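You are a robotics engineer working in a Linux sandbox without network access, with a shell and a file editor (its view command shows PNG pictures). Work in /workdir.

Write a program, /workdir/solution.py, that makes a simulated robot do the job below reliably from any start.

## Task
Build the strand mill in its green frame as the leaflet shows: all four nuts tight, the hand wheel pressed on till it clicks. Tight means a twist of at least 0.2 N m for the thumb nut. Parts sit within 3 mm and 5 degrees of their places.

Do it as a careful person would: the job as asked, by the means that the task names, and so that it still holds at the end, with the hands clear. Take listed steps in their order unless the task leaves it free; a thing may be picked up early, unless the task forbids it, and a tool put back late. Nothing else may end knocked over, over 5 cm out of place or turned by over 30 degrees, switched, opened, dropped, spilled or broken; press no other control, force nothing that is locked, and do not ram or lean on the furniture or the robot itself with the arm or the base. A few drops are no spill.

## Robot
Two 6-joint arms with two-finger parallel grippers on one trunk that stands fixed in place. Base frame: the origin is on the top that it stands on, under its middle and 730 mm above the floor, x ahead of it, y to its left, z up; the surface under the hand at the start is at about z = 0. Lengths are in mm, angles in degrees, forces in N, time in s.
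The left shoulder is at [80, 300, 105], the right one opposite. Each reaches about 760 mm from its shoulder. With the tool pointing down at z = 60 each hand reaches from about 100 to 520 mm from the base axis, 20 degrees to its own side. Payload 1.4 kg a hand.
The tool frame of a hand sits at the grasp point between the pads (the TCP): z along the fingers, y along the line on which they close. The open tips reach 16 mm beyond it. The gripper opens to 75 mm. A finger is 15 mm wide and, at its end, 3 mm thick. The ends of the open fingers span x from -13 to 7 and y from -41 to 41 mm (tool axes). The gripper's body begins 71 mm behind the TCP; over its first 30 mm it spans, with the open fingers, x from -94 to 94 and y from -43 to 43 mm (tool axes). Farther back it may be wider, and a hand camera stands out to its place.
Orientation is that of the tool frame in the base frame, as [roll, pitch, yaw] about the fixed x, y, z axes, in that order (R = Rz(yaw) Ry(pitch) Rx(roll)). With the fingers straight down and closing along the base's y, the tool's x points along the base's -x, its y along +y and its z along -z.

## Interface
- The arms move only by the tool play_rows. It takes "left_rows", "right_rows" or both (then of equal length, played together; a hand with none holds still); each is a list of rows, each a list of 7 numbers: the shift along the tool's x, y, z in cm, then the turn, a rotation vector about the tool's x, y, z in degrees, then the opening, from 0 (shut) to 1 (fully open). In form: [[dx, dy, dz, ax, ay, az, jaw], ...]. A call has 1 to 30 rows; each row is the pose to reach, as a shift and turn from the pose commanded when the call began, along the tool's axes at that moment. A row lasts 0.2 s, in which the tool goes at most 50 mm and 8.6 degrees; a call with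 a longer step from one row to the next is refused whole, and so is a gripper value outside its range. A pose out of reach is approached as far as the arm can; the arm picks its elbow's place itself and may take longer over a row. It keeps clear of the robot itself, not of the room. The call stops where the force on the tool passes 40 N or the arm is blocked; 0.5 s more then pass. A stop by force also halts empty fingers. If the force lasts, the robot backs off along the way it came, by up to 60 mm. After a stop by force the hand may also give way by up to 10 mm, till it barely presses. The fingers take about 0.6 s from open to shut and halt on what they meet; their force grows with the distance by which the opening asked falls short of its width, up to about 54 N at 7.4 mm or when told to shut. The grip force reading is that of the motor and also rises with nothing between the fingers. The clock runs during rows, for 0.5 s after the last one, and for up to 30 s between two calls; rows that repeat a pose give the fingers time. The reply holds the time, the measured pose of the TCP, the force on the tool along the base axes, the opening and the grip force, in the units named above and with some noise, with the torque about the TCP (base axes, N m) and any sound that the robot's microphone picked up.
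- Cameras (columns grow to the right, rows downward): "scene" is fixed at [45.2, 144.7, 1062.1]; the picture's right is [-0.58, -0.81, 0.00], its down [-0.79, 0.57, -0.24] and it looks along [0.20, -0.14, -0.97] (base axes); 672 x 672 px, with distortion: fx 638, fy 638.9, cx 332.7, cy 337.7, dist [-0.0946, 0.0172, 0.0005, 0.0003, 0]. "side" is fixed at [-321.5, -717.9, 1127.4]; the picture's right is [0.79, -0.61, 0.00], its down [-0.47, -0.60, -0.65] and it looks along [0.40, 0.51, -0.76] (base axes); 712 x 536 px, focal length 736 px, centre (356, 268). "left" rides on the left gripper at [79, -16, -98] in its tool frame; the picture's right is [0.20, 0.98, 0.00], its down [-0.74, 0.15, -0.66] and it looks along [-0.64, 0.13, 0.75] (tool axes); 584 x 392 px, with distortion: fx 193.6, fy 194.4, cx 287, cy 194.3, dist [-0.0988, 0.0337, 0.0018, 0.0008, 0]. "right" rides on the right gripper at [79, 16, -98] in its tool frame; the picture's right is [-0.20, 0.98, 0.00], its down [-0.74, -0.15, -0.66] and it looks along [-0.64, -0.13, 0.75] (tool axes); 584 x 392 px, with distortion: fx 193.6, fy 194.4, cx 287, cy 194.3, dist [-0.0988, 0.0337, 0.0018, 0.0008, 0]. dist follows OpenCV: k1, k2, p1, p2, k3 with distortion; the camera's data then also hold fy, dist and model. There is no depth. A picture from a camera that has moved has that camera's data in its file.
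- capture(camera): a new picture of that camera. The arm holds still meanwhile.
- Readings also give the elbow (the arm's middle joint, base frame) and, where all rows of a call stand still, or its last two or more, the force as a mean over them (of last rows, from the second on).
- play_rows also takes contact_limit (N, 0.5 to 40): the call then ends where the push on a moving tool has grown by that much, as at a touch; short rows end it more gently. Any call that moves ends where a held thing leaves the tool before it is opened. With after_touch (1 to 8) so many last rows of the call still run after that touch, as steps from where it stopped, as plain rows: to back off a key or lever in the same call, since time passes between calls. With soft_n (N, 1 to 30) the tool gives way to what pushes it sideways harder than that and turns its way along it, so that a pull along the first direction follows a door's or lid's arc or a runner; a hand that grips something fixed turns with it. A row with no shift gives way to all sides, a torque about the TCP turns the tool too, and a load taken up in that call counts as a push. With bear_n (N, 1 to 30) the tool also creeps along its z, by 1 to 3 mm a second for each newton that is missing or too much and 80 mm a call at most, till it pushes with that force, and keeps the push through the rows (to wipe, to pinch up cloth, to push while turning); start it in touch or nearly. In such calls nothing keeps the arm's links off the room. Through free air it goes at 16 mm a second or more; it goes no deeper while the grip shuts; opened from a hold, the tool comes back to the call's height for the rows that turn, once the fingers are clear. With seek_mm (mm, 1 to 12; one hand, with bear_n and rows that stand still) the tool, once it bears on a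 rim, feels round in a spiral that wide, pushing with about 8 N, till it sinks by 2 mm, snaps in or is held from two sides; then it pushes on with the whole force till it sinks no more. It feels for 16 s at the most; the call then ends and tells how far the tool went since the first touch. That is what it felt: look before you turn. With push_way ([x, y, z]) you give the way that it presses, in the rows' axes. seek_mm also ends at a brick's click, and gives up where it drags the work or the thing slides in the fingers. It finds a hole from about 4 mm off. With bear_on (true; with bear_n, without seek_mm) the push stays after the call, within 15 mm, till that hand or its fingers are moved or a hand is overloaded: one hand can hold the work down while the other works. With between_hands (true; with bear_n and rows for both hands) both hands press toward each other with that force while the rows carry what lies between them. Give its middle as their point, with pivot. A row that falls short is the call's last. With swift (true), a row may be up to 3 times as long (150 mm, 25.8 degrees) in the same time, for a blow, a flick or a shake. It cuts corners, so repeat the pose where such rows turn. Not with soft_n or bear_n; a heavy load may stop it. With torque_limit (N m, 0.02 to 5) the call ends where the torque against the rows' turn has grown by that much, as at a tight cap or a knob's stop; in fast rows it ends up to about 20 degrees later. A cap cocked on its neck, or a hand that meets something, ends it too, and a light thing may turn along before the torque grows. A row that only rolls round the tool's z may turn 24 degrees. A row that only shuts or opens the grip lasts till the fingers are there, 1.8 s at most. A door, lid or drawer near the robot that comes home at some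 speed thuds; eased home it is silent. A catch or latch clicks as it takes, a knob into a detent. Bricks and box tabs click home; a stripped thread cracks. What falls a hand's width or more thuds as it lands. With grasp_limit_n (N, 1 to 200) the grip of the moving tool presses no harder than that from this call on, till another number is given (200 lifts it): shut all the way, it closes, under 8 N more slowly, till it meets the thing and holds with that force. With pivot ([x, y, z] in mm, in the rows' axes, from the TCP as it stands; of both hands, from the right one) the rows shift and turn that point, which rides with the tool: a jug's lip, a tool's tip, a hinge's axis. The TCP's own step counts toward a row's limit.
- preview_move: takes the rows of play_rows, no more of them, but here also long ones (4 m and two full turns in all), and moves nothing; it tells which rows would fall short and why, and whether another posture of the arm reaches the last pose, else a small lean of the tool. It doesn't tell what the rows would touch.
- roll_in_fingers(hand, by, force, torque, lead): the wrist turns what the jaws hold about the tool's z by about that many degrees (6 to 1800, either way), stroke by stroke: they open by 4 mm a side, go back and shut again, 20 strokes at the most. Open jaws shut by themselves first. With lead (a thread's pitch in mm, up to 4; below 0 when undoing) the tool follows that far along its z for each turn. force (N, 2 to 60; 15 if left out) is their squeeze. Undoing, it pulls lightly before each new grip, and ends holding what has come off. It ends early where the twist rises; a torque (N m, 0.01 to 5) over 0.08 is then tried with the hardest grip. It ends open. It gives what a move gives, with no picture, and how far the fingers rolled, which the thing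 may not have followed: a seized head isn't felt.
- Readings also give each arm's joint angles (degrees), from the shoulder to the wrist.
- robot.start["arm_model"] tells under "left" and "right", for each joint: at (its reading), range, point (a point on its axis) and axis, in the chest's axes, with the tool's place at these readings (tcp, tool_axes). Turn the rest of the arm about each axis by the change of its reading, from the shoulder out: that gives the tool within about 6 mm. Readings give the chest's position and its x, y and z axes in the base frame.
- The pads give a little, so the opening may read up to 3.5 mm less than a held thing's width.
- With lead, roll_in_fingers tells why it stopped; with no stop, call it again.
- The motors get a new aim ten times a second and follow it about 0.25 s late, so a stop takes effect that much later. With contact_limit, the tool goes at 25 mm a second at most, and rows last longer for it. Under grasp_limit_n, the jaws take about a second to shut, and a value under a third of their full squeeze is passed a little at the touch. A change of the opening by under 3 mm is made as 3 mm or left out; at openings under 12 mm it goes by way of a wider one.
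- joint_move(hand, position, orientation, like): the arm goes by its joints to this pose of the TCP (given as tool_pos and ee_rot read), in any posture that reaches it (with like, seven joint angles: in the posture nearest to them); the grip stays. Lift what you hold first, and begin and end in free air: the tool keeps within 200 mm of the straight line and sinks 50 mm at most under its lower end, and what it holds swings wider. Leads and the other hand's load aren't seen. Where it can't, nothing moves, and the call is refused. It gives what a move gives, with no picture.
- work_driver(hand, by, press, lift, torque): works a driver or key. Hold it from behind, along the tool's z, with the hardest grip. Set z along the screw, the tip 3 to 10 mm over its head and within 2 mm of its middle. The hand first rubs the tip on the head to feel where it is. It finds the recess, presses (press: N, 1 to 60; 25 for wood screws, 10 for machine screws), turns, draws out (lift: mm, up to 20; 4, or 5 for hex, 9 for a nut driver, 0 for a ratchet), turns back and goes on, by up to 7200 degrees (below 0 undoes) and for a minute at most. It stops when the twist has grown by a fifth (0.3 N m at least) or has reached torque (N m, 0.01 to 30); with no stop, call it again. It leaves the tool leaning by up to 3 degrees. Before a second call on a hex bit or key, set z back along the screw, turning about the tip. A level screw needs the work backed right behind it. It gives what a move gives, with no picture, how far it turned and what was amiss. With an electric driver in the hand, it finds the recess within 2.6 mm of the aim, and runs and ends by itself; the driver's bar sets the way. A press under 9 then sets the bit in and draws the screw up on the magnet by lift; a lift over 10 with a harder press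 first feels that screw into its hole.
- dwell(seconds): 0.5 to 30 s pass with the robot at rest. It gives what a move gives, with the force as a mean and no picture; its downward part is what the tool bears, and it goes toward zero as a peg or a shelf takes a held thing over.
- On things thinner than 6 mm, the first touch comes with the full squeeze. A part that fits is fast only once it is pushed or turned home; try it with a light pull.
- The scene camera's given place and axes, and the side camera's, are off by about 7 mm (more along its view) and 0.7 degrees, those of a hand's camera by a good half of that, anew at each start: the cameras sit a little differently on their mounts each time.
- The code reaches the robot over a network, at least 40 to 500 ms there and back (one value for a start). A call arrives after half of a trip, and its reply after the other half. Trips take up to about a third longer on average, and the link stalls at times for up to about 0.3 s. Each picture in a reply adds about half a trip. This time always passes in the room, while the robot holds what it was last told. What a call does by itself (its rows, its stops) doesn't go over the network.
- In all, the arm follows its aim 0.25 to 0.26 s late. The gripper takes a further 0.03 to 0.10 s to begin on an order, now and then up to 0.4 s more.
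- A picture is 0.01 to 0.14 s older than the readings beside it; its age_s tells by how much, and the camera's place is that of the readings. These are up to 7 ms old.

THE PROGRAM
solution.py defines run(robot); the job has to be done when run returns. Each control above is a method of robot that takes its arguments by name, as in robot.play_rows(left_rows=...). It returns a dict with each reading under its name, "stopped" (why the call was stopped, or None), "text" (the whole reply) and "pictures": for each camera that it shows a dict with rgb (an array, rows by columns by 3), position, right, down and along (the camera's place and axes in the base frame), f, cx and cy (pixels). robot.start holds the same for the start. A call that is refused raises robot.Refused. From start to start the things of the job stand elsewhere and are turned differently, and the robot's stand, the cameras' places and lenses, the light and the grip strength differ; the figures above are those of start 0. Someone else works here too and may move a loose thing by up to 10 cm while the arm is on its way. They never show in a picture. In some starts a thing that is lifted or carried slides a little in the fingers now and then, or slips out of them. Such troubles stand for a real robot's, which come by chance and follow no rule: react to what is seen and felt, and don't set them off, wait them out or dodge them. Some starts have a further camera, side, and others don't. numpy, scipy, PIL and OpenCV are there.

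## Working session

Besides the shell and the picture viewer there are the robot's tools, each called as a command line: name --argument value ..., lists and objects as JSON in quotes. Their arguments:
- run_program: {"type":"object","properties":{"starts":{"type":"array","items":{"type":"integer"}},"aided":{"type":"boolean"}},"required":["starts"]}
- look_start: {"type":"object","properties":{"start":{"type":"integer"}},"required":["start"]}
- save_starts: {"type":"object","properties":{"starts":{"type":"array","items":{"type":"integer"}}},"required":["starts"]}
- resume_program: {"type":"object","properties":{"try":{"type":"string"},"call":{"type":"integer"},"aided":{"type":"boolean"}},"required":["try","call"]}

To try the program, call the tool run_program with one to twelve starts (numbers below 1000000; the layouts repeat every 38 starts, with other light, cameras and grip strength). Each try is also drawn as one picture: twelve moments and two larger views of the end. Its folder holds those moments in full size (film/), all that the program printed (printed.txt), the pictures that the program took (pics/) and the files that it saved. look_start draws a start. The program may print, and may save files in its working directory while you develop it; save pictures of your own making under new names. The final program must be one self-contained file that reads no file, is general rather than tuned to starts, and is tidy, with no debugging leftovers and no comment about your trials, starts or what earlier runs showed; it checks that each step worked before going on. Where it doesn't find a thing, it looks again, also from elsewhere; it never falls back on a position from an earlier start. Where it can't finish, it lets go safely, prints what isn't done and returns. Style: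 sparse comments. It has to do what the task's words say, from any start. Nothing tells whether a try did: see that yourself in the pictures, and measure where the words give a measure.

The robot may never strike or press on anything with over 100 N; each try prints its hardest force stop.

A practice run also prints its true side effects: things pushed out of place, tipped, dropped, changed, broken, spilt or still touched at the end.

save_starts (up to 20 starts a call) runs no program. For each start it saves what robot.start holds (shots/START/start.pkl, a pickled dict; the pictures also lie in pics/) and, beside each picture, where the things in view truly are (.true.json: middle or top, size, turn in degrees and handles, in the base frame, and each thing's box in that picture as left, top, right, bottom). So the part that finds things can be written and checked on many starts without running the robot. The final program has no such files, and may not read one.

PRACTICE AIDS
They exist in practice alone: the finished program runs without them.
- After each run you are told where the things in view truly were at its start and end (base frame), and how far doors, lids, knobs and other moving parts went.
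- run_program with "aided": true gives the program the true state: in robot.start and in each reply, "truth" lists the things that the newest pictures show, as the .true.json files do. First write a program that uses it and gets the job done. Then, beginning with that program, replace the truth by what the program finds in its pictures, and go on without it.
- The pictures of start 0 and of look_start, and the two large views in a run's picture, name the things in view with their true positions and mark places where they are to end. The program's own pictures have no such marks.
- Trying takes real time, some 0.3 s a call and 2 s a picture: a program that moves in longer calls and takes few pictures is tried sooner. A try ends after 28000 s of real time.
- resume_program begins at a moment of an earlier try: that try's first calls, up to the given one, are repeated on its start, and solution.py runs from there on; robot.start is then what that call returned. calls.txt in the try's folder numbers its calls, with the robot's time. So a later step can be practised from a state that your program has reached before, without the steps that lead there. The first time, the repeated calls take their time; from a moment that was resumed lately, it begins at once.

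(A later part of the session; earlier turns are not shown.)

```bash
cd /workdir/dev; cat chain.py room.py find.py
```

```text
# ---------------------------------------------------------------- the arm's geometry, from the foot of its first axis

LINKS = ((0, 0, 0), (20, 0, 105), (0, 0, 264), (245.05, 0, 59.9), (0, 0, -74), (0, 0, 0))
AXES = (2, 1, 1, 1, 0, 2)
FLANGE = pose((-44, 0, -166.3), DOWN)
LOWEST = np.array([-140, -55, -62, -178, -88, -118])
HIGHEST = np.array([140, 118, 85, -2, 88, 118])
STIFFNESS = np.array([2.5, 3.5, 3.5, 0.22, 0.165, 0.165])  # N m a degree
MASSES = ((1, (0, 0, 132), 1.4), (2, (122, 0, 30), 1.0), (3, (0, 0, -37), 0.45), (4, (0, 0, -20), 0.4),
          (5, (0, 0, -66), 0.7))


def chain(q):
    """Poses of the six links and the tool, for any array of joint angles."""
    q = np.radians(q)
    T, out = np.eye(4), []
    for j, (link, axis) in enumerate(zip(LINKS, AXES)):
        step = np.tile(pose(link), q.shape[:-1] + (1, 1))
        a, b = (axis + 1) % 3, (axis + 2) % 3
        step[..., a, a] = step[..., b, b] = np.cos(q[..., j])
        step[..., b, a] = np.sin(q[..., j])
        step[..., a, b] = -step[..., b, a]
        T = T @ step
        out.append(T)
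    return np.stack(out + [T @ FLANGE], -3)


def joints(T):
    """Joint angles for any array of tool poses; beyond reach the elbow's angle is out of its range."""
    wrist = T @ inv(FLANGE)
    x, y, z = (wrist[..., k, 3] for k in range(3))
    swing = np.arctan2(y, x)
    c, s = np.cos(swing)[..., None], np.sin(swing)[..., None]
    ahead, side = c * wrist[..., 0, :3] + s * wrist[..., 1, :3], c * wrist[..., 1, :3] - s * wrist[..., 0, :3]
    pitch = np.arctan2(ahead[..., 2], wrist[..., 2, 2])
    pitch = np.where(pitch > 2, pitch - 2 * np.pi, pitch)
    r = np.hypot(x, y) - LINKS[4][2] * np.sin(pitch) - LINKS[1][0]
    h = z - LINKS[4][2] * np.cos(pitch) - LINKS[1][2]
    upper, fore = LINKS[2][2], norm(LINKS[3])
    bend = np.arccos(np.clip((r * r + h * h - upper ** 2 - fore ** 2) / (2 * upper * fore), -1, 1))
    shoulder = np.arctan2(r, h) - np.arctan2(fore * np.sin(bend), upper + fore * np.cos(bend))
    elbow = bend - np.arctan2(LINKS[3][0], LINKS[3][2])
    return np.degrees(np.stack([swing, shoulder, elbow, pitch - shoulder - elbow, -np.arcsin(np.clip(side[..., 2], -1, 1)),
                                np.arctan2(side[..., 0], side[..., 1])], -1))


def leeway(q):
    return np.minimum(q - LOWEST, HIGHEST - q).min(-1)


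def levers(q, way):
    """Torque on each joint, in N m, for each newton that the hand pushes along a way (in the foot's axes)."""
    links = chain(q)
    axes = np.stack([links[..., j, :3, axis] for j, axis in enumerate(AXES)], -2)
    return np.cross(axes, links[..., 6:, :3, 3] - links[..., :6, :3, 3]) @ way / 1000


def gravity(q, load):
    """Torque of the arm's weight and its load on each joint, in N m."""
    links = chain(q)
    torque = np.zeros(np.shape(q))
    for link, at, mass in MASSES + ((6, (0, 0, 0), load),):
        centre = links[..., link, :3, :] @ (*at, 1)
        for j in range(min(link + 1, 6)):
            moment = np.cross(centre - links[..., j, :3, 3], -0.00981 * mass * EZ)
            torque[..., j] += (moment * links[..., j, :3, AXES[j]]).sum(-1)
    return torque


def finger_shape(side):
    levels = [[(6.3, 0, 16.6), (-6.4, 0, 16.6), (5.3, 3.4, 16.6), (-5.4, 3.4, 16.6)]]
    for z, front, back, ridge, thick in ((-3, 8.2, -27, 0.8, 9.5), (-25, 4.2, -46.5, 3.9, 15.7),
                                         (-52, 4.7, -75, 2.6, 28.4), (-66, 4.7, -90, 2.6, 32)):
        y = 0.063 * (15 - z)
        levels.append([(front, y, z), (back, y, z), (ridge, thick, z), (back + 3, y + 3, z)])
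    return [Solid(np.array(a + b) * (1, side, 1), "finger") for a, b in zip(levels, levels[1:])]


FINGERS = {side: finger_shape(side) for side in (-1, 1)}
PALM = [box((-94, 5), pm(45), (-101, -65), "finger")]
WRIST = [prism(ring(-44, 0, 31, 8), -135, -101, "finger"), box((-15, 80), pm(14), (-134, -114), "finger"),
         box((70, 100), pm(30), (-124, -88), "finger")]
SIGHT_LINE = [Solid([(x, y, z) for x, w, z in ((75, 16, -92), (20, 3, -10), (19, 3, -12)) for y in pm(w)], "finger")]
LIMBS = ([prism(ring(5, 0, 50, 8), 0, 140, "finger")],
         [box(pm(34), pm(42), (-30, 298), "finger")],
         [box((-35, 90), pm(45), (-35, 95), "finger"), box((90, 280), pm(36), (25, 95), "finger")],
         [box((-35, 92), pm(36), (-108, 0), "finger")],
         [box(pm(34), pm(34), (-40, 34), "finger")])
FOOT = [box(pm(38), pm(102), (0, 12), "finger"), box(pm(40), pm(42), (0, 70), "finger")]
MAST = [prism(ring(0, 0, 50, 12), 0, 65, "finger"), prism(ring(0, 0, 36, 8), 65, 120, "finger"),
        Solid([(x + dx, y, z) for x, y in ring(0, 0, 28, 8) for dx, z in ((5, 100), (-160, 560))], "finger")]


def hand_scene(T, gap):
    return [(FINGERS[side], T @ pose(EY * side * gap / 2)) for side in (-1, 1)] + [(PALM, T)]

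# ---------------------------------------------------------------- keeping clear

class Hull:
    """Convex solids as planes, corners and points along their edges."""

    def __init__(self, solids, spacing=8):
        self.planes = [np.c_[s.normals, -s.offsets].astype(np.float32) for s in solids]
        self.corners = np.vstack([s.points for s in solids])
        self.lo, self.hi = self.corners.min(0), self.corners.max(0)
        self.wires = {fine: wire(solids, spacing * (1 if fine else 2.5)) for fine in (False, True)}

    def distance(self, points, horizon):
        """For each set of points, how near it comes."""
        flatted = points.reshape(-1, 3)
        near = np.flatnonzero(((flatted > self.lo - horizon) & (flatted < self.hi + horizon)).all(1))
        out = np.full(len(flatted), horizon, np.float32)
        if len(near):
            lifted = np.vstack([flatted[near].T, np.ones(len(near))]).astype(np.float32)
            out[near] = np.minimum(np.min([(planes @ lifted).max(0) for planes in self.planes], 0), horizon)
        return out.reshape(points.shape[:-1]).min(-1)


HULLS = {}


def hull(solids):
    if id(solids) not in HULLS:
        HULLS[id(solids)] = solids, Hull(solids, 4 if solids in FINGERS.values() else 20 if solids in LIMBS else 8)
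    return HULLS[id(solids)][1]


class Room:
    """The table and a list of (solids, pose, room to leave) as obstacles."""
    HORIZON = 24

    def __init__(self, items, floor=0.0):
        self.floor = floor
        self.items = [(hull(solids), inv(T), pad) for solids, T, pad in items]
        corners = [carry(T, hull(solids).corners) for solids, T, _ in items]
        self.corners = corners
        self.lo = np.array([c.min(0) - pad for c, (_, _, pad) in zip(corners, items)])
        self.hi = np.array([c.max(0) + pad for c, (_, _, pad) in zip(corners, items)])

    def distance(self, solids, poses, fine=True, want=0):
        """How much room, over what it wants, a body has in each pose."""
        body, horizon = hull(solids), self.HORIZON + want
        cloud = carry(poses, body.wires[fine])
        out = np.minimum(cloud[..., 2].min(1) - self.floor, horizon)
        lo, hi = cloud.min(1)[:, None] - horizon, cloud.max(1)[:, None] + horizon
        near = ((self.lo < hi) & (self.hi > lo)).all(2)
        for k in np.flatnonzero(near.any(0)):
            (other, into, pad), rows = self.items[k], near[:, k]
            out[rows] = np.min([out[rows], other.distance(carry(into, cloud[rows]), horizon + pad) - pad,
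                                body.distance(carry(inv(poses[rows]), self.corners[k]), horizon + pad) - pad], 0)
        return out - want

    def clearance(self, arm, tools, gap, held=None, fine=True, enough=-np.inf):
        """The room that the arm has at each tool pose; held is (solids, pose in the tool)."""
        tools = np.reshape(tools, (-1, 4, 4))
        links = arm.foot @ chain(joints(inv(arm.foot) @ tools))
        bodies = [(PALM, tools, 3), (WRIST, tools, 6)]
        bodies += [(FINGERS[side], tools @ pose(EY * side * gap / 2), 0) for side in (-1, 1)]
        bodies += [(LIMBS[k], links[:, k], 10) for k in (3, 2)] + ([(held[0], tools @ held[1], 0)] if held else [])
        room = np.full(len(tools), float(self.HORIZON))
        for solids, poses, want in bodies:
            room = np.minimum(room, self.distance(solids, poses, fine, want))
            if np.any(room < enough):
                return room
        return np.minimum(room, own_room(inv(arm.foot) @ tools))


def own_room(tools):
    """How far the palm and the camera stay from the arm's own shoulder; the poses are given from its foot."""
    p = carry(tools, np.array([(-44, 0, -83), (85, 0, -105.0)]))
    p[..., 2] = np.maximum(p[..., 2] - 150, 0)
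    return (norm(p, axis=-1) - (136, 52)).min(-1)

# ---------------------------------------------------------------- finding things that stand on the table

ASKEW = 14.0
SHEET_LEAN = pose(R=rot(EY * 28))
LEAFLET = [prism([(-6, 0), (195, 0), (195, 30), (150, 272), (136, 272)], -213, 213, "steel", axis=1)]


def placed(solids, T):
    return [Solid(carry(T, s.points), s.paint, s.bevel, placed(s.cuts, T)) for s in solids]


class Holder:
    """A wooden holder with the parts that lie on it at first."""

    def __init__(self, solids, paint, radius, height, parts, span):
        self.solids, self.paint, self.radius, self.height, self.parts, self.span = solids, paint, radius, height, parts, span
        self.full = solids + [s for kind, T in parts for s in placed(kind.solids, T)]


HOLDERS = (Holder(CRADLE, "red", 12, 25, [(STEEL, pose((-32, 0, 25))), (RED, pose((32, 0, 25)))], 360),
           Holder(STAND, "blue", 5, 55, [(GUIDE, pose((0, 0, 46)))], 180),
           Holder(RACK, "wood", 12, 10, [(BAR, pose((0, y, 18))) for y in pm(29)], 180))


def blobs(shot, paint, z, least, most, allowed):
    """Middles, on the plane z, of patches of a paint that are between so many mm thick; the thickest first."""
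    mask = ((shot.masks[paint] > 0.4) & ~shot.hidden).astype(np.uint8)
    mask = cv2.morphologyEx(mask, cv2.MORPH_CLOSE, np.ones((3, 3), np.uint8))
    depth = cv2.GaussianBlur(cv2.distanceTransform(mask, cv2.DIST_L2, 5), (0, 0), 1)
    rows, columns = np.nonzero((depth == cv2.dilate(depth, np.ones((7, 7)))) & (depth > 1.2))
    points = shot.on_plane(np.c_[columns, rows], z)
    thick = depth[rows, columns] * carry(inv(shot.T), points)[:, 2] / shot.focal[0]
    out = []
    for k in np.argsort(-thick):
        if least < thick[k] < most and allowed(points[k]) and all(norm(points[k] - p) > 14 for p in out):
            out.append(points[k])
    return out


def table_doubt(T, mm=12, degrees=10, loose=1.0):
    """The twists of a thing that stands on the table, or that may be so much looser in its height and tilt."""
    upright = pose(R=T[:3, :3].T)
    return adjoint(upright) @ np.diag([mm, mm, min(2 * loose, 8), 0.5 * loose, 0.5 * loose, degrees])


def guesses(shot, solids, rest, point, yaws, reach, middle=(0, 0, 0)):
    """Level poses near the ray to a point, as (gain, share, pose), by how well they cover their paints."""
    view = inv(shot.T)
    point = shot.on_plane(shot.project(point), carry(rest, middle)[2])
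    pixels = int(reach * shot.focal[0] / max(carry(view, point)[2], 40)) + 2
    for yaw in yaws:
        T = flat(*point[:2], 0, yaw) @ flat(-middle[0], -middle[1]) @ rest
        gain, share, moved = cover(shot, solids, view @ T, pixels)
        anchor = carry(T, middle)
        yield gain, share, shifted(T, shot.on_plane(shot.pixels(carry(moved, middle)), anchor[2]) - anchor)


def settle_on(shot, solids, T, reaches, others=(), loose=1.0):
    """Fits a thing that stands level, or lies askew; the fit gets its pose and a merit."""
    fit = Fit(shot, [(solids, inv(shot.T) @ T)] + list(others), 0, table_doubt(T, loose=loose), reaches)
    fit.place, fit.askew = shot.T @ fit.T, loose == ASKEW
    if not fit.askew:
        spot = shot.on_plane(shot.pixels(fit.T[:3, 3]), T[2, 3])
        fit.place = pose(spot, rot(EZ * rotvec(fit.place @ inv(T))[2]) @ T[:3, :3])
    fit.gain, fit.share, _ = cover(shot, solids, fit.T, 0)
    fit.merit = fit.count * (1 - 0.12 / max(fit.score, 0.12)) * ramp(fit.share, 0, 0.15)
    return fit


def best_fit(shot, solids, rest, points, yaws, reach, tries=3, others=(), loose=1.0, middle=(0, 0, 0)):
    starts = []
    for _, share, T in sorted((g for p in points for g in guesses(shot, solids, rest, p, yaws, reach, middle)),
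                              key=lambda g: -g[0]):
        if share > 0.05 and len(starts) < tries and all(
                norm(T[:3, 3] - S[:3, 3]) > 25 or 20 < norm(rotvec(T @ inv(S))) % 180 < 160 or yaws[-1] > 180
                and norm(rotvec(T @ inv(S))) > 20 for S in starts):
            starts.append(T)
    if solids is STEEL.solids:  # its bright stripe may pass for an edge
        starts += [T @ pose(EX * x) for T in starts[:2] for x in pm(7)]
    near = starts and shot.focal[0] > 0.7 * norm(starts[0][:3, 3] - shot.T[:3, 3])
    reaches = (6, 4, 3, 2) if near or len(solids) > 2 else (3, 2, 2)
    fits = [settle_on(shot, solids, T, (8,) * (loose == ASKEW) + reaches, others, loose) for T in starts]
    return max(fits, key=lambda f: f.merit, default=None)


def leaflet_merit(shot, places):
    """The leaflet shows as three rows of four pictures with clear gutters; places are rows of x, y and heading."""
    marks = carry(SHEET_LEAN, [(0, y + dy, z + dz) for y in (-151, -50, 50, 151) for z in (36, 124, 212)
                               for dy, dz in ((0, 0), (-46, 5), (46, 5), (0, 45))])
    light = cv2.GaussianBlur(shot.rgb.mean(2), (0, 0), 1.5)
    paper = cv2.morphologyEx(light, cv2.MORPH_CLOSE, np.ones((51, 51), np.uint8))
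    ink = cv2.GaussianBlur(np.clip(1 - light / (paper + 0.01), 0, 0.4), (0, 0), 2.5)
    out = []
    for part in np.array_split(places, len(places) // 2000 + 1):
        c, s = np.cos(np.radians(part[:, 2:])), np.sin(np.radians(part[:, 2:]))
        p = np.stack([part[:, :1] + c * marks[:, 0] - s * marks[:, 1], part[:, 1:2] + s * marks[:, 0] + c * marks[:, 1],
                      marks[:, 2] + 0 * c], -1)
        uv = shot.project(p)
        column, row = np.clip(uv.round().astype(int), 0, shot.size - 1).transpose(2, 0, 1)
        seen = (shot.shows(uv) & ~shot.hidden[row, column]).reshape(len(p), 12, 4)
        dark = ink[row, column].reshape(len(p), 12, 4)
        gutter = (dark * seen)[..., 1:].sum(2) / np.maximum(seen[..., 1:].sum(2), 1)
        out.append((np.clip(dark[..., 0] - gutter - 0.08, -0.12, 0.12) * seen[..., 0] * (seen.sum(2) > 2)).sum(1))
    return np.concatenate(out)


def find_leaflet(shots):
    places = np.mgrid[70:330:12, -330:330:12, -28:29:7].reshape(3, -1).T.astype(float)
    places = places[np.argsort(-sum(leaflet_merit(shot, places) for shot in shots))[:20]]
    places = (places[:, None] + np.mgrid[-8:9:4, -8:9:4, -4:5:2].reshape(3, -1).T).reshape(-1, 3)
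    merits = sum(leaflet_merit(shot, places) for shot in shots)
    x, y, yaw = places[merits.argmax()]
    return flat(x, y, 0, yaw), merits.max()


def find_holder(shot, holder, allowed):
    points = blobs(shot, holder.paint, holder.height, holder.radius / 4, holder.radius * 3, allowed)
    middle = next((s.middle for s in holder.full if s.paint == holder.paint and holder.paint != "wood"), np.zeros(3))
    return best_fit(shot, holder.full, np.eye(4), points[:8], range(0, holder.span, 15), 35, middle=middle, loose=2)


# For each paint: the height and least and most thickness of its patches, and the paints that look like it.
PATCHES = {"brass": (13, 4, 22, ("wood", "brown")), "black": (12, 5, 22, ("steel",)), "brown": (25, 10, 36, ("wood", "brass")),
           "red": (15, 7, 22, ()), "blue": (5, 8, 28, ()), "steel": (8, 0, 0, PAINTS)}


def busy_spots(shot, z, allowed, count=14):
    """Places on the plane z with the most edges round them that nothing known accounts for."""
    busy = cv2.GaussianBlur(norm(shot.edges, axis=2) ** 3 * ~shot.hidden, (0, 0), 8)
    rows, columns = np.nonzero((busy == cv2.dilate(busy, np.ones((9, 9)))) & (busy > 0.04))
    out = []
    for point in shot.on_plane(np.c_[columns, rows], z)[np.argsort(-busy[rows, columns])]:
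        if len(out) < count and allowed(point) and all(norm(point - p) > 30 for p in out):
            out.append(point)
    return out


def unchanged(shot, earlier):
    """Where two shots of a fixed camera both show the same, for some way round."""
    change = np.abs(cv2.GaussianBlur(shot.rgb - earlier.rgb, (0, 0), 1)).max(2) > 0.1
    return cv2.dilate(np.uint8(change | shot.hidden | earlier.hidden), np.ones((13, 13), np.uint8)) == 0


def ribbed(shot, T):
    """How much the light changes across the upper face of a standing brass block, given in the camera."""
    up = np.sign(inv(T)[2, 3])
    points = np.array([[(x, y, 13 * up) for y in (-3, 0, 3)] for x in np.arange(-6.5, 7)])
    light = shot.colours(shot.pixels(carry(T, points.reshape(-1, 3))).reshape(-1, 3, 2)).mean((1, 2))
    return np.ptp(light) / light.mean()


def weigh(shot, fit, kind, odds):
    fit.kind, fit.odds, fit.merit = kind, odds, fit.merit * odds
    if kind is BRASS and abs(fit.place[2, 2]) > 0.9 and (ribbed(shot, fit.T) > 0.25) != (fit.place[2, 2] > 0):
        fit.merit *= 0.3
    return fit


def plausible(fit, astray):
    if fit.kind.paint == "steel":
        return fit.score > 0.17 and fit.share > 0.35
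    return fit.score > (0.2 if fit.kind is BRASS else 0.42 if astray else 0.6) and fit.share > 0.12


def identify(shot, kinds, point, reach, things, tumbled=False, hunches=()):
    """Fits of the part at a point among known things, the likeliest first."""
    fits, others = [], [(solids, inv(shot.T) @ T) for solids, T in things]
    room = Room([(solids, T, 0.0) for solids, T in things])
    nearest = min(hull(solids).distance(carry(inv(T), point)[None], 200) for solids, T in things)
    for kind in kinds:
        usual = 2 if kind is BRASS else 1
        ways = [(rest, 1.0, 1.0 if k < usual else 0.6 if kind is BAR else 0.85) for k, rest in enumerate(kind.rests) if tumbled or k < usual]
        if tumbled and nearest < kind.size + 5:
            ways += [(shifted(rest, EZ * 11), ASKEW, odds ** 3 * 0.85) for rest, _, odds in ways]
        for rest, loose, odds in ways:
            fit = best_fit(shot, kind.solids, rest, [point], kind.yaws(rest, 15 if kind.size < 35 else 10), reach, 4, others, loose)
            if fit:
                gap = room.distance(kind.solids, fit.place[None])[0]
                fits.append((kind, odds * (1 - 0.6 * tumbled * (ramp(gap, 3, 7) + ramp(gap, -1.5, -3))), fit))
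        for T in (T for other, T in hunches if other is kind):
            if norm(np.cross(T[:3, 3] - shot.T[:3, 3], unit(point - shot.T[:3, 3]))) < reach + kind.size:
                T = shot.T @ cover(shot, kind.solids, inv(shot.T) @ T, 8)[2]
                fits.append((kind, 0.95, settle_on(shot, kind.solids, T, (6, 4, 3, 2), others, ASKEW)))
    for kind, odds, fit in fits:
        weigh(shot, fit, kind, odds)
    return sorted((fit for _, _, fit in fits), key=lambda f: -f.merit)
```

```bash
cd /workdir/dev; cat arm.py
```

```text
# ---------------------------------------------------------------- one arm

class Trouble(Exception):
    """A step did not go as it should."""


class Arm:
    """Moves an arm in the mill's axes, and learns from its pictures how the hand differs from its readings."""

    # Doubt in: the foot, the hand on its flange, what is left over nearby; per joint offset, sag, gain and play.
    DOUBT = np.array([(16, 16, 6, 0.8, 0.8, 1.5), (1.5, 1.5, 1.5, 0.4, 0.4, 0.7), (0.5, 0.5, 0.5, 0.15, 0.15, 0.15),
                      (1, 2, 2, 2, 2, 2), (0, 0.25, 0.3, 0.4, 1.5, 0), (0.2, 1, 0.4, 0.4, 1, 0.2),
                      (0.04, 0.02, 0.02, 0.02, 0.04, 0.02)], float).ravel()
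    USUAL = np.array([0, 10, 0, -30, 0, 0.0])

    def __init__(self, robot, name):
        self.robot, self.name, self.side = robot, name, 1 if name == "left" else -1
        x, y, _ = np.add(robot.start["arm_model"][name]["point"][0], robot.start["chest position"])
        self.base = self.origin = flat(x, y)
        self.x, self.P = np.zeros(42), np.diag(self.DOUBT ** 2)
        self.x[[36, 40]] = -0.07
        self.q, self.play, self.trim = None, np.zeros(6), np.zeros(6)
        self.part = self.grip = self.width = self.refuge = self.trying = None
        self.sounds, self.snags = [], []
        self.parked = np.array([62.0 * self.side, -35, 0, -14, 0, 0])
        self.note(robot.start)
        self.aim, self.jaw = self.read, self.gap
        shot = Shot(robot.start["pictures"][name])
        self.lens = self.listed_lens = inv(self.read) @ shot.T
        self.find_fingers(shot)

    def find_fingers(self, shot):
        T = inv(self.lens)
        scene = [(placed(FINGERS[-1][:3], pose(-EY * self.gap / 2)) + placed(FINGERS[1][:3], pose(EY * self.gap / 2)), T),
                 ([box((-94, 4), pm(60), (-101, -60), "finger")], T)]
        fit = Fit(shot, scene, 0, adjoint(self.listed_lens) @ spread(4, 0.4), (16, 10, 6, 4, 3, 2, 2), inv(self.listed_lens))
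        print(self.name, 'fingers %.2f' % fit.score, inv(fit.T)[:3, 3] - self.listed_lens[:3, 3])  #D
        if fit.score > 0.3:
            self.lens = inv(fit.T)

    def note(self, reply):
        self.reply, self.gap = reply, reply[self.name + "_finger_gap"]
        self.force = np.array(reply.get(self.name + "_mean force", reply[self.name + "_ft_force"]), float)
        self.sounds += [reply["heard"]] if reply.get("heard") else []
        self.torque = np.array(reply[self.name + "_wrist_torque"], float)
        turned = Rotation.from_euler("xyz", reply[self.name + "_ee_rot"], degrees=True).as_matrix()
        self.moved_to(pose(reply[self.name + "_tool_pos"], turned))

    def moved_to(self, read):
        q = joints(inv(self.base) @ read)
        if self.q is not None:
            step = q - self.q
            self.play = np.clip(self.play + np.sign(step) * np.maximum(np.abs(step) - 0.06, 0) / 0.08, -1, 1)
            keep = np.ones(42)
            keep[12:18] = np.exp(-norm(step) / 25)
            self.x *= keep
            self.P = self.P * np.outer(keep, keep) + np.diag((1 - keep ** 2) * self.DOUBT ** 2)
        self.read, self.q = read, q

    def bend(self, q, x):
        """What to add to read joint angles."""
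        offset, sag, gain, play = np.moveaxis(x[..., 18:].reshape(*x.shape[:-1], 4, 6), -2, 0)
        torque = gravity(q, self.part.kind.mass if self.part else 0) - (0, 8, 5.5, 0.3, 0, 0)
        return offset + sag * torque + gain * np.radians(q - self.USUAL) + play * self.play

    def tool_for(self, x):
        return self.origin @ twist(x[..., :6]) @ chain(self.q + self.bend(self.q, x))[..., 6, :, :] @ twist(
            x[..., 6:12] + x[..., 12:18])

    @property
    def tool(self):
        return self.tool_for(self.x)

    @property
    def foot(self):
        return self.origin @ twist(self.x[:6])

    def solve(self, tools, rough=False):
        """The readings at which the hand would truly be in these poses."""
        true = joints(inv(self.foot) @ tools @ inv(twist(self.x[6:12] + self.x[12:18])))
        if rough:
            return true - self.x[18:24] - self.x[30:36] * np.radians(true - self.USUAL)
        return true - self.bend(true - self.bend(true, self.x), self.x)

    def body(self, parked=False):
        links = self.foot @ chain(self.parked if parked else joints(inv(self.foot) @ self.tool))
        return [(LIMBS[k], links[k]) for k in range(5)] + hand_scene(links[6], self.gap) + [(WRIST, links[6])]

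    def run(self, qs, jaws=None, **options):
        """Plays one row for each set of joint angles."""
        jaws = np.full(len(qs), self.jaw) if jaws is None else jaws
        poses = self.base @ chain(np.clip(qs, LOWEST - (0, 20, 10, 0, 0, 0) + 0.3, HIGHEST - 0.3))[:, 6]
        for k in range(0, len(poses), 30):
            steps = untwist(inv(self.aim) @ poses[k:k + 30]) * (0.1, 0.1, 0.1, 1, 1, 1)
            rows = np.c_[steps, np.clip(np.array(jaws[k:k + 30]) / 75, 0, 1)]
            try:
                self.note(self.robot.play_rows(**{self.name + "_rows": rows.tolist()}, **options))
            except self.robot.Refused as refusal:
                raise Trouble(f"the {self.name} arm refused a move: {refusal}") from refusal
            self.aim, self.jaw = poses[k:k + 30][-1], jaws[k:k + 30][-1]
            stopped = self.reply["stopped"]
            if stopped:
                self.aim, self.trim = self.read, np.zeros(6)
                if "torque_limit" in options and "torque" in stopped:
                    return True
                raise Trouble(f"the {self.name} arm {stopped}")
            if any("out of reach" in key for key in self.reply):
                self.aim_here()
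                raise Trouble(f"the {self.name} arm fell short")
            if self.part and self.jaw == 0 and not self.holds():
                raise Trouble(f"the {self.part.kind.name} slipped out")
        return False

    def aim_here(self):
        """Makes the pose where the hand is the commanded one."""
        self.aim, self.trim = self.read, np.zeros(6)
        position, orientation, like = (self.reply[f"{self.name}_{key}"] for key in ("tool_pos", "ee_rot", "joint angles"))
        with contextlib.suppress(self.robot.Refused):
            self.note(self.robot.joint_move(hand=self.name, position=position, orientation=orientation, like=like))

    def follow(self, qs, pace=42, **options):
        """Goes along a line of joint angles at so many mm a row, and more gently near its ends."""
        qs = np.vstack([joints(inv(self.base) @ self.aim), qs])
        qs = np.vstack([np.linspace(a, b, int(np.abs(b - a).max()) + 2)[1:] for a, b in zip(qs, qs[1:])])
        tools = chain(np.vstack([joints(inv(self.base) @ self.aim), qs]))[:, 6]
        steps = untwist(inv(tools[:-1]) @ tools[1:])
        length, angle = norm(steps[:, :3], axis=1), norm(steps[:, 3:], axis=1)
        gone = np.cumsum(length + angle)
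        speed = np.minimum(pace, 6 + 0.7 * np.minimum(gone, gone[-1] - gone))
        clock = np.r_[0, np.cumsum(np.maximum(length / speed, angle / np.minimum(8, speed / 2)) + 1e-6)]
        ticks = np.linspace(0, clock[-1], int(clock[-1]) + 2)[1:]
        qs = np.vstack([joints(inv(self.base) @ self.aim), qs])
        rows = np.column_stack([np.interp(ticks, clock, column) for column in qs.T])
        return self.run(np.vstack([rows, rows[-1]]), **options)

    def slide(self, goal, pace=20, **options):
        """Moves the hand straight to a pose."""
        start = self.tool
        step = untwist(inv(start) @ goal)
        shares = np.linspace(0, 1, int(norm(step) / 8) + 2)[1:, None]
        return self.follow(self.solve(start @ twist(step * shares)) + self.trim, pace, **options)

    def reach(self, goal, within=1.0, tries=4, pace=20):
        """Slides to a pose and makes up for what the joints lack."""
        for k in range(tries):
            self.slide(goal, pace)
            miss = untwist(inv(goal) @ self.tool)
            if max(norm(miss[:3]), norm(miss[3:]) * 0.7) < within or k == tries - 1:
                return miss
            self.trim = np.clip(self.trim + 0.7 * (self.solve(goal) - self.q), -3, 3)

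    def set_jaw(self, gap, rows=2, **options):
        return self.run(np.tile(joints(inv(self.base) @ self.aim), (rows, 1)), np.full(rows, float(gap)), **options)

    def may_reach(self, tool):
        """Asks the robot whether its own body is in the way of a pose."""
        q = self.solve(tool)
        poses = self.base @ chain(np.array([(self.q[0], -10, 20, -25, 0, 0), (q[0], -10, 40, -35, 0, q[5]), q]))[:, 6]
        rows = np.c_[untwist(inv(self.aim) @ poses) * (0.1, 0.1, 0.1, 1, 1, 1), np.full(3, self.jaw / 75)]
        return "row 3" not in self.robot.preview_move(**{self.name + "_rows": rows.tolist()})["text"]

    def is_parked(self):
        return np.abs(self.q - self.parked).max() < 10

    def holds(self):
        return self.gap > min(self.width - 4.5, self.width / 2)

    def back_out(self):
        """Draws the hand back, the way it went in, to where it last was free."""
        if self.refuge:
            point, way = self.refuge
            depth = (self.tool[:3, 3] - point) @ way
            if depth > 2:
                self.slide(shifted(self.tool, -way * depth), 10)

    def look(self):
        shot = Shot(self.robot.capture(camera=self.name)["pictures"][self.name])
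        self.moved_to(shot.T @ inv(self.listed_lens))
        shot.T = self.tool @ self.lens
        return shot

    def in_view(self, held=True):
        """What of the hand, and in it, the camera sees."""
        T = inv(self.lens)
        return hand_scene(T, self.gap) + ([(self.part.kind.solids, T @ self.grip)] if self.part and held else [])

    def sight(self, shot, solids, T, others, reaches, free=np.zeros((6, 1)), start=None, least=0.3):
        """Fits a thing, free to have the given twists, and learns from it; the fit gets the thing's pose."""
        def seen(x, at):
            return inv(self.tool_for(x) @ self.lens) @ at

        expected = seen(self.x, T)
        H = untwist(inv(expected) @ seen(self.x + 0.01 * np.eye(42), T)).T / 0.01
        noise = spread(0.25, 0.08) ** 2
        S = H @ self.P @ H.T + free @ free.T + noise
        fit = Fit(shot, [(solids, expected if start is None else start)] + list(others), 0,
                  np.linalg.cholesky(S), reaches, expected)
        fit.place = shot.T @ fit.T
        fit.good = fit.score > (least / 2.5 if fit.agree > 0.6 else least) and fit.count > 12 and fit.surprise < 9
        if fit.good:
            pull, x = np.zeros(6), self.x
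            for _ in range(3):
                fit.place = T @ twist(free @ free.T @ pull)
                pull += np.linalg.solve(S, untwist(inv(seen(x, fit.place)) @ fit.T) - noise @ pull)
                x = self.x + self.P @ H.T @ pull
            info = fit.info * min(1, 80 / fit.count)
            gain = self.P @ H.T
            self.x, self.P = x, self.P - gain @ info @ inv(np.eye(6) + S @ info) @ gain.T
            self.P = (self.P + self.P.T) / 2
            shot.T = self.tool @ self.lens
        return fit
```

```bash
cd /workdir/dev; cat bench.py
```

```text
# ---------------------------------------------------------------- what is where

KIT = {BRASS: 4, SPACER: 2, NUT: 4, WHEEL: 1, STEEL: 1, RED: 1, BAR: 2, GUIDE: 1}
SWINGS = 62, 100, 20


class Part:
    """A part is astray while it may lie in any way, and askew while it lies on something other than the table."""

    def __init__(self, kind, T, holder=None, astray=False, askew=False):
        self.kind, self.T, self.holder, self.astray, self.askew = kind, T, holder, astray, askew
        self.state, self.seen_by, self.sure = "loose", None, False


def lean(heading_, forward):
    return rot(EZ * heading_) @ rot(-EY * forward) @ DOWN


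def posture_cost(q):
    room = leeway(q)
    return np.where(room > 3.5, (np.maximum(14 - room, 0) / 4) ** 2, np.inf)


class Bench:
    """The arms, what stands on the table, and ways round it."""

    def __init__(self, robot):
        self.robot = robot
        self.arms = [Arm(robot, name) for name in ("left", "right")]
        self.parts, self.holders, self.shots, self.fallen, self.mirages = [], {}, [], set(), []
        self.leaflet = self.overhead = self.lost_at = self.still = None
        self.empty = []
        self.margin = 25.0
        self.random = np.random.default_rng(0)

    def robot_items(self, but=None, parked=False):
        centre = np.mean([arm.foot @ inv(arm.base) for arm in self.arms], 0)
        items = [(MAST, flat(*centre[:2, 3], 0, heading(centre)))]
        items += [(FOOT, flat(*arm.foot[:2, 3], 0, heading(arm.foot))) for arm in self.arms]
        return items + [item for arm in self.arms if arm is not but for item in arm.body(parked)]

    def things(self, but=()):
        items = [(holder.solids, T) for holder, T in self.holders.items()]
        return items + [(p.kind.solids, p.T) for p in self.parts if p.state != "held" and p not in but]

    def room(self, arm, but=(), now=False):
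        """What an arm has to keep clear of: now, or with the other arm parked."""
        items = [(solids, T, self.margin) for solids, T in [(FRAME, np.eye(4))] + self.things(but)]
        items += [(solids, T, self.margin + (3.0 if solids is FOOT else 15.0 if solids is MAST else 45.0))
                  for solids, T in self.robot_items(arm, parked=not now)]
        wall = ([box((90, 300), pm(330), (0, 270))], np.eye(4), 0.0)
        return Room(items + [wall if self.leaflet is None else (LEAFLET, self.leaflet, 8.0 + self.margin)], 2.5 * self.margin)

    def around(self, shot, but=(), frame=True):
        """The things that may hide others in a shot."""
        view = inv(shot.T)
        return [(solids, view @ T) for solids, T in [(FRAME, np.eye(4))] * frame + self.things(but)]

    def hide(self, shot, arm=None):
        view = inv(shot.T)
        shot.hidden |= silhouette(shot, [(solids, view @ T) for solids, T in self.robot_items(arm)], 3)
        if arm:
            body = [box((-94, 8), pm(75), (-130, -55), "finger")]
            shot.hidden |= silhouette(shot, arm.in_view() + [(body, inv(arm.lens))], 2)
        return shot

    def in_reach(self, p):
        near = min(norm(p[:2] - arm.foot[:2, 3]) for arm in self.arms)
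        at = carry(self.arms[0].base @ inv(self.arms[0].foot), p)
        return near < 680 and at[0] > -20 and norm(p[:2]) < 540

    # ------------------------------------------------------------ getting about

    def travel(self, arm, goal, jaw=None, way=-EZ):
        """Takes the hand round everything to a pose, from which it will go in along a way; a load is carried low."""
        jaw = arm.jaw if jaw is None else jaw
        gap, held = max(arm.gap, jaw), arm.part and (arm.part.kind.solids, arm.grip)
        room, foot = self.room(arm, now=True), arm.foot
        ends = np.array([arm.tool, goal])
        slack = room.clearance(arm, ends, gap, held, fine=False)
        nodes = list(joints(inv(foot) @ ends))
        for T, q in zip(ends, nodes[:2]):
            nodes += [joints(inv(foot) @ shifted(T, EZ * dz)) for dz in (20, 45, 80, 125, 175)]
            nodes += [joints(inv(foot) @ T @ pose(-EZ * dz)) for dz in (30, 70)]
            nodes += [q - (0, back, 0, 0, 0, 0) for back in (10, 20, 35)]
            nodes += [(q[0], -25, 0, -15, 0, roll) for roll in (0, q[5])]

        def line(a, b):
            return np.linspace(a, b, int(np.abs((b - a) * (2, 2, 1.5, 1, 1, 0.6)).max() / 3.5) + 2)

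        def free(a, b, wide):
            tools = foot @ chain(line(a, b))[:, 6]
            away = np.array([norm(untwist(inv(T) @ tools), axis=1) for T in ends])
            need = np.minimum(wide, (slack[:, None] - 1.5 + 0.14 * away).min(0))
            return (room.clearance(arm, tools, gap, held, False, need) >= need).all()

        for wide in (16, 16, 10, 6):
            nodes = nodes[:2] + [np.array(q, float) for q in nodes[2:] if leeway(np.array(q)) > 6]
            high = np.maximum(chain(np.array(nodes))[:, 6, 2, 3] - 220, 0) * (0.4 if held else 0)
            cost = norm((np.array(nodes)[:, None] - np.array(nodes)) * (1.5, 1.5, 1.2, 0.8, 0.8, 0.6), axis=2)
            cost += 4 + high + high[:, None]
            known = set()
            while True:
                before = dijkstra(cost, indices=1, return_predecessors=True)[1]
                if before[0] < 0:
                    break
                path = [0]
                while path[-1] != 1:
                    path.append(before[path[-1]])
                for a, b in zip(path, path[1:]):
                    if (a, b) not in known and not free(nodes[a], nodes[b], wide):
                        cost[a, b] = cost[b, a] = 0
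                        break
                    known.add((a, b))
                else:
                    qs = np.vstack([line(nodes[a], nodes[b])[1:] for a, b in zip(path, path[1:])])
                    arm.jaw, arm.refuge = jaw, None
                    arm.trim *= bool(arm.part)
                    arm.follow(arm.solve(foot @ chain(qs)[:, 6]) + arm.trim)
                    arm.refuge = goal[:3, 3], way
                    return
            nodes += list(np.array(nodes)[self.random.integers(2, size=24)]
                          + self.random.normal((0, -15, 0, 0, 0, 0), (12, 15, 15, 15, 15, 25), (24, 6)))
        raise Trouble(f"no free way for the {arm.name} arm")

    def park(self, arm):
        if not arm.is_parked():
            self.travel(arm, arm.foot @ chain(arm.parked)[6])

    def use(self, arm):
        for other in self.arms:
            if other is not arm:
                self.park(other)

    def viewpoints(self, arm, point, distance, screens):
        """Poses, best first, from which the hand's camera sees a point well."""
        bearing = np.degrees(np.arctan2(*(point - arm.foot[:3, 3])[1::-1]))
        ray = unit(np.array([-0.36, 0.1 * arm.side, 1]))
        tools, costs = [], []
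        for swing, forward, share in itertools.product(range(-100, 101, 20), range(-10, 51, 10), (0.85, 1, 1.25, 1.6, 2.1)):
            R = lean(bearing + swing, forward)
            tools.append(pose(point - R @ (arm.lens[:3, 3] + ray * distance * share), R))
            costs.append((swing / 50) ** 2 + ((forward - 10) / 16) ** 2 + (np.log(share) / 0.2) ** 2)
        tools = np.array(tools)
        costs = np.array(costs) + posture_cost(arm.solve(tools, rough=True))
        ways = unit(carry(tools, arm.lens[:3, 3][None])[:, 0] - point)
        for solids, T in screens:
            lines = carry(inv(T), point + ways[:, None] * np.arange(25, 200, 4)[:, None])
            costs += 12 * ramp(hull(solids).distance(lines, 12), 12, 0)
        room, held = self.room(arm), arm.part and (arm.part.kind.solids, arm.grip)
        while np.isfinite(costs).any():
            k = costs.argmin()
            costs[k] = np.inf
            if room.clearance(arm, tools[k], 75, held, False, 14)[0] >= 14:
                costs += 30 * ramp(ways @ ways[k], 0.85, 0.95)
                yield tools[k]

    def views(self, arm, point, distance, count=1, screened=True):
        """Pictures of a point from so many different sides."""
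        screens = [(FRAME, np.eye(4))] + [(p.kind.solids, p.T) for p in self.parts if p.state == "placed"]
        for T in itertools.islice(self.viewpoints(arm, point, distance, screens if screened else ()), count):
            self.use(arm)
            self.travel(arm, T, None if arm.part else 75)
            yield self.hide(arm.look(), arm)

    def nearest_arm(self, point):
        return min(self.arms, key=lambda arm: abs(norm(point[:2] - arm.foot[:2, 3]) - 230))

    # ------------------------------------------------------------ looking round

    def sight_frame(self, arm, shot):
        """Sets the arm's calibration by the frame, if a shot shows enough of it."""
        others = arm.in_view() + self.around(shot, frame=False)
        before = arm.tool  #D
        fit = arm.sight(shot, FRAME, np.eye(4), others, (5, 3, 2, 2), least=0.4) if self.margin < 10 else None
        if fit is None or not fit.good:
            start = cover(shot, FRAME, inv(shot.T), 45 if self.margin > 10 else 15)[2]
            fit = arm.sight(shot, FRAME, np.eye(4), others, (20, 14, 9, 6, 4, 3, 2, 2), start=start, least=0.4)
        print('  frame %s %.2f n%.0f s%.1f' % (arm.name, fit.score, fit.count, fit.surprise), fit.good, self.robot.n, untwist(inv(before) @ arm.tool))  #D
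        NOTE('frame', shot, fit)  #D
        return fit.good

    def from_above(self, swing):
        """A picture of the scene camera, with the folded arms swung so far outward."""
        for arm in self.arms:
            if abs(arm.q[0] - swing * arm.side) > 5:
                arm.follow([(swing * arm.side, *arm.parked[1:])])
        shot = Shot(self.robot.capture(camera="scene")["pictures"]["scene"])
        if self.overhead is not None:
            shot.T = self.overhead.T
        return self.hide(shot)

    def find_mill(self):
        """Lifts the arms out of the way and finds the frame in the scene camera."""
        for arm in self.arms:
            back = min(range(0, 60, 5), key=lambda d: abs(chain(arm.q - (0, d, 0, 0, 0, 0))[6, 2, 3] - 340))
            high = arm.q - (0, back, 0, 0, 0, 0)
            arm.follow([high, (high[0], *arm.parked[1:]), arm.parked])
        for swing in SWINGS:
            shot = self.from_above(swing)
            points = blobs(shot, "green", 30, 12, 90, lambda p: self.in_reach(p) and abs(p[1]) < 450)
            fit = best_fit(shot, FRAME, np.eye(4), points[:6], range(-90, 91, 10), 50, loose=3)
            if fit and fit.score > 0.35:
                for arm in self.arms:
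                    arm.origin = inv(fit.place) @ arm.base
                shot.T, self.overhead = inv(fit.T), shot
                return shot
        raise Trouble("the green frame is not to be seen")

    def spot_leaflet(self):
        T, merit = find_leaflet(self.shots)
        print('leaflet', T[:2, 3], heading(T), merit)  #D
        if merit > 0.55:
            self.leaflet = T

    def hunches(self):
        """Where a part that has dropped may have come to sit."""
        homes = [(kind, T @ home) for holder, T in self.holders.items() for kind, home in holder.parts]
        homes += [(seat.kind, seat.out(seat.T, seat.stop)) for seat in self.empty]
        return [(kind, T) for kind, T in homes if all(p.state == "held" or p.astray or norm(p.T[:3, 3] - T[:3, 3]) > 9 for p in self.parts)]

    def make_out(self, shot, kind, point, reach, astray, but=()):
        kinds = [other for other in KIT if other.paint == kind.paint != "steel" or other is kind]
        return identify(shot, kinds, point, reach, [(FRAME, np.eye(4))] + self.things(but), astray, self.hunches() * astray)

    def spot_things(self, shot):
        """Adds the holders and loose parts in a shot that are not known yet."""
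        view, hidden = inv(shot.T), shot.hidden

        def plain(p):
            far = norm(shot.T[:3, 3] - p)
            return self.in_reach(p) and shot.T[2, 3] - p[2] > 0.42 * far and far < 2.4 * shot.focal[0]

        def unknown(p):
            taken = [q.T[:3, 3] for q in self.parts if q.state == "loose" and not q.holder]
            return plain(p) and all(norm((p - q)[:2]) > 24 for q in taken) and all(norm((p - q)[:2]) > 15 for q in self.mirages)

        def new(p):
            uv = self.overhead.project(p)
            still = self.lost_at is not None and self.still is not None and self.overhead.shows(uv) and self.still[int(uv[1]), int(uv[0])]
            return unknown(p) and not still

        def cover_up(paints):
            scene = [([s for s in solids if s.paint in paints], T) for solids, T in self.around(shot)]
            shot.hidden = hidden | silhouette(shot, scene + [(LEAFLET, view @ T) for T in [self.leaflet] if T is not None], 2)

        for holder in HOLDERS:
            if holder not in self.holders:
                cover_up(PAINTS)
                fit = find_holder(shot, holder, plain)
                if fit and fit.score > 0.3 and fit.share > 0.3:
                    self.holders[holder] = fit.place
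                    self.parts += [Part(kind, fit.place @ T, holder) for kind, T in holder.parts]
                    print('holder', holder.paint, fit.place[:2, 3], heading(fit.place), '%.2f %.2f' % (fit.score, fit.share))  #D
        for kind in KIT:
            astray = kind in self.fallen and kind in self.missing()
            if astray or kind is BRASS or kind in self.missing() and kind in (SPACER, NUT, WHEEL):
                z, least, most, alike = PATCHES[kind.paint]
                cover_up((kind.paint, *alike) if astray else PAINTS)
                allowed = new if astray else unknown
                points = busy_spots(shot, z, allowed) if kind.paint == "steel" else blobs(shot, kind.paint, z, least, most, allowed)
                homes = [T[:3, 3] for other, T in self.hunches() if astray and other is kind and shot.shows(shot.project(T[:3, 3]), 15)]
                shot.hidden = hidden if astray else shot.hidden
                fits = [fit for p in points + homes for fit in self.make_out(shot, kind, p, 25, astray)[:1]]
                for fit in sorted(fits, key=lambda f: -f.merit):
                    print('  spot', fit.kind.name, fit.place[:3, 3], 'm%.0f s%.2f h%.2f' % (fit.merit, fit.score, fit.share), self.robot.n)  #D
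                    at = fit.place[:3, 3]
                    possible = allowed(at) or unknown(at) and any(norm(at - home) < 10 for home in homes)
                    if possible and plausible(fit, astray) and (fit.kind in self.missing() or kind.paint != "steel"):
                        self.parts.append(Part(fit.kind, fit.place, None, astray, fit.askew))
                        (say if astray else print)('part', fit.kind.name, fit.place[:3, 3], round(heading(fit.place)), '%.1f %.2f %.2f' % (fit.place[2, 2], fit.score, fit.share), self.robot.n)  #D
        shot.hidden = hidden

    def in_plain_view(self, shot, part):
        points = carry(inv(shot.T) @ part.T, part.kind.corners[::max(1, len(part.kind.corners) // 12)] * 0.8)
        uv = shot.pixels(points)
        if points[:, 2].min() < 30 or norm(points[0]) > 2 * shot.focal[0] or not shot.shows(uv, 10).all():
            return False
        screens = self.around(shot, [part]) + [(LEAFLET, inv(shot.T) @ self.leaflet)] * (self.leaflet is not None)
        column, row = uv.astype(int).T
        return ((cast(screens, unit(points))[0] > norm(points, axis=1)) & ~shot.hidden[row, column]).mean() > 0.85

    def forget(self, part):
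        self.parts.remove(part)
        if part.sure or part.holder:
            self.fallen.add(part.kind)
            self.lost_at, self.still = part.T[:3, 3] * (1, 1, 0) + EZ * 15, None
        else:
            self.mirages.append(part.T[:3, 3])
        (say if part.sure else print)('forget', part.kind.name, part.T[:3, 3], self.robot.n)  #D

    def review(self, shot):
        """Brings the loose parts that a shot shows up to date."""
        for part in list(self.parts):
            plain = part.state == "loose" and not (part.holder or part.astray or part.askew or part.seen_by)
            if plain and part.kind.paint != "steel" and self.in_plain_view(shot, part):
                rest = pose(EZ * part.T[2, 3], part.T[:3, :3])
                _, share, T = next(guesses(shot, part.kind.solids, rest, part.T[:3, 3], [0], 14))
                if share > 0.12:
                    part.T = T
                else:
                    self.forget(part)
        self.spot_things(shot)

    def missing(self):
        return [h for h in HOLDERS if h not in self.holders] + [
            kind for kind, count in KIT.items() if sum(p.kind is kind for p in self.parts) < count]

    def searching(self):
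        """Pictures of the table: of where a part was lost, from above, and from all over with the hands' cameras."""
        self.use(None)
        shot = self.from_above(SWINGS[0])
        self.still = unchanged(shot, self.overhead)
        yield shot
        if self.lost_at is not None:
            yield from self.views(self.nearest_arm(self.lost_at), self.lost_at, 200, 2)
            self.use(None)
        yield from map(self.from_above, SWINGS[1:])
        for reach, bearings in ((270, (0, 40, -40, 80, -85)), (450, (0, 30, -30, 60, -60)), (150, (20, -30, 70, -80))):
            for arm, bearing in itertools.product(self.arms, bearings):
                yield from self.views(arm, carry(arm.foot @ flat(0, 0, 0, bearing * arm.side), (reach, 0, 0)), 270)

    def search(self, enough):
        if not enough():
            for shot in self.searching():
                self.review(shot)
                if enough():
                    break

    def survey(self):
        self.shots = [self.find_mill()]
        self.spot_leaflet()
        self.spot_things(self.shots[0])
        for self.margin, distance, count in ((25, 300, 1), (6, 250, 3)):
            for arm in self.arms:
                for shot in self.views(arm, EZ * 60, distance, count, screened=False):
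                    if self.sight_frame(arm, shot) and count > 1:
                        self.shots.append(shot)
        self.margin = 0.0
        self.spot_leaflet()
        for shot in self.shots:
            if self.missing():
                self.spot_things(shot)
```

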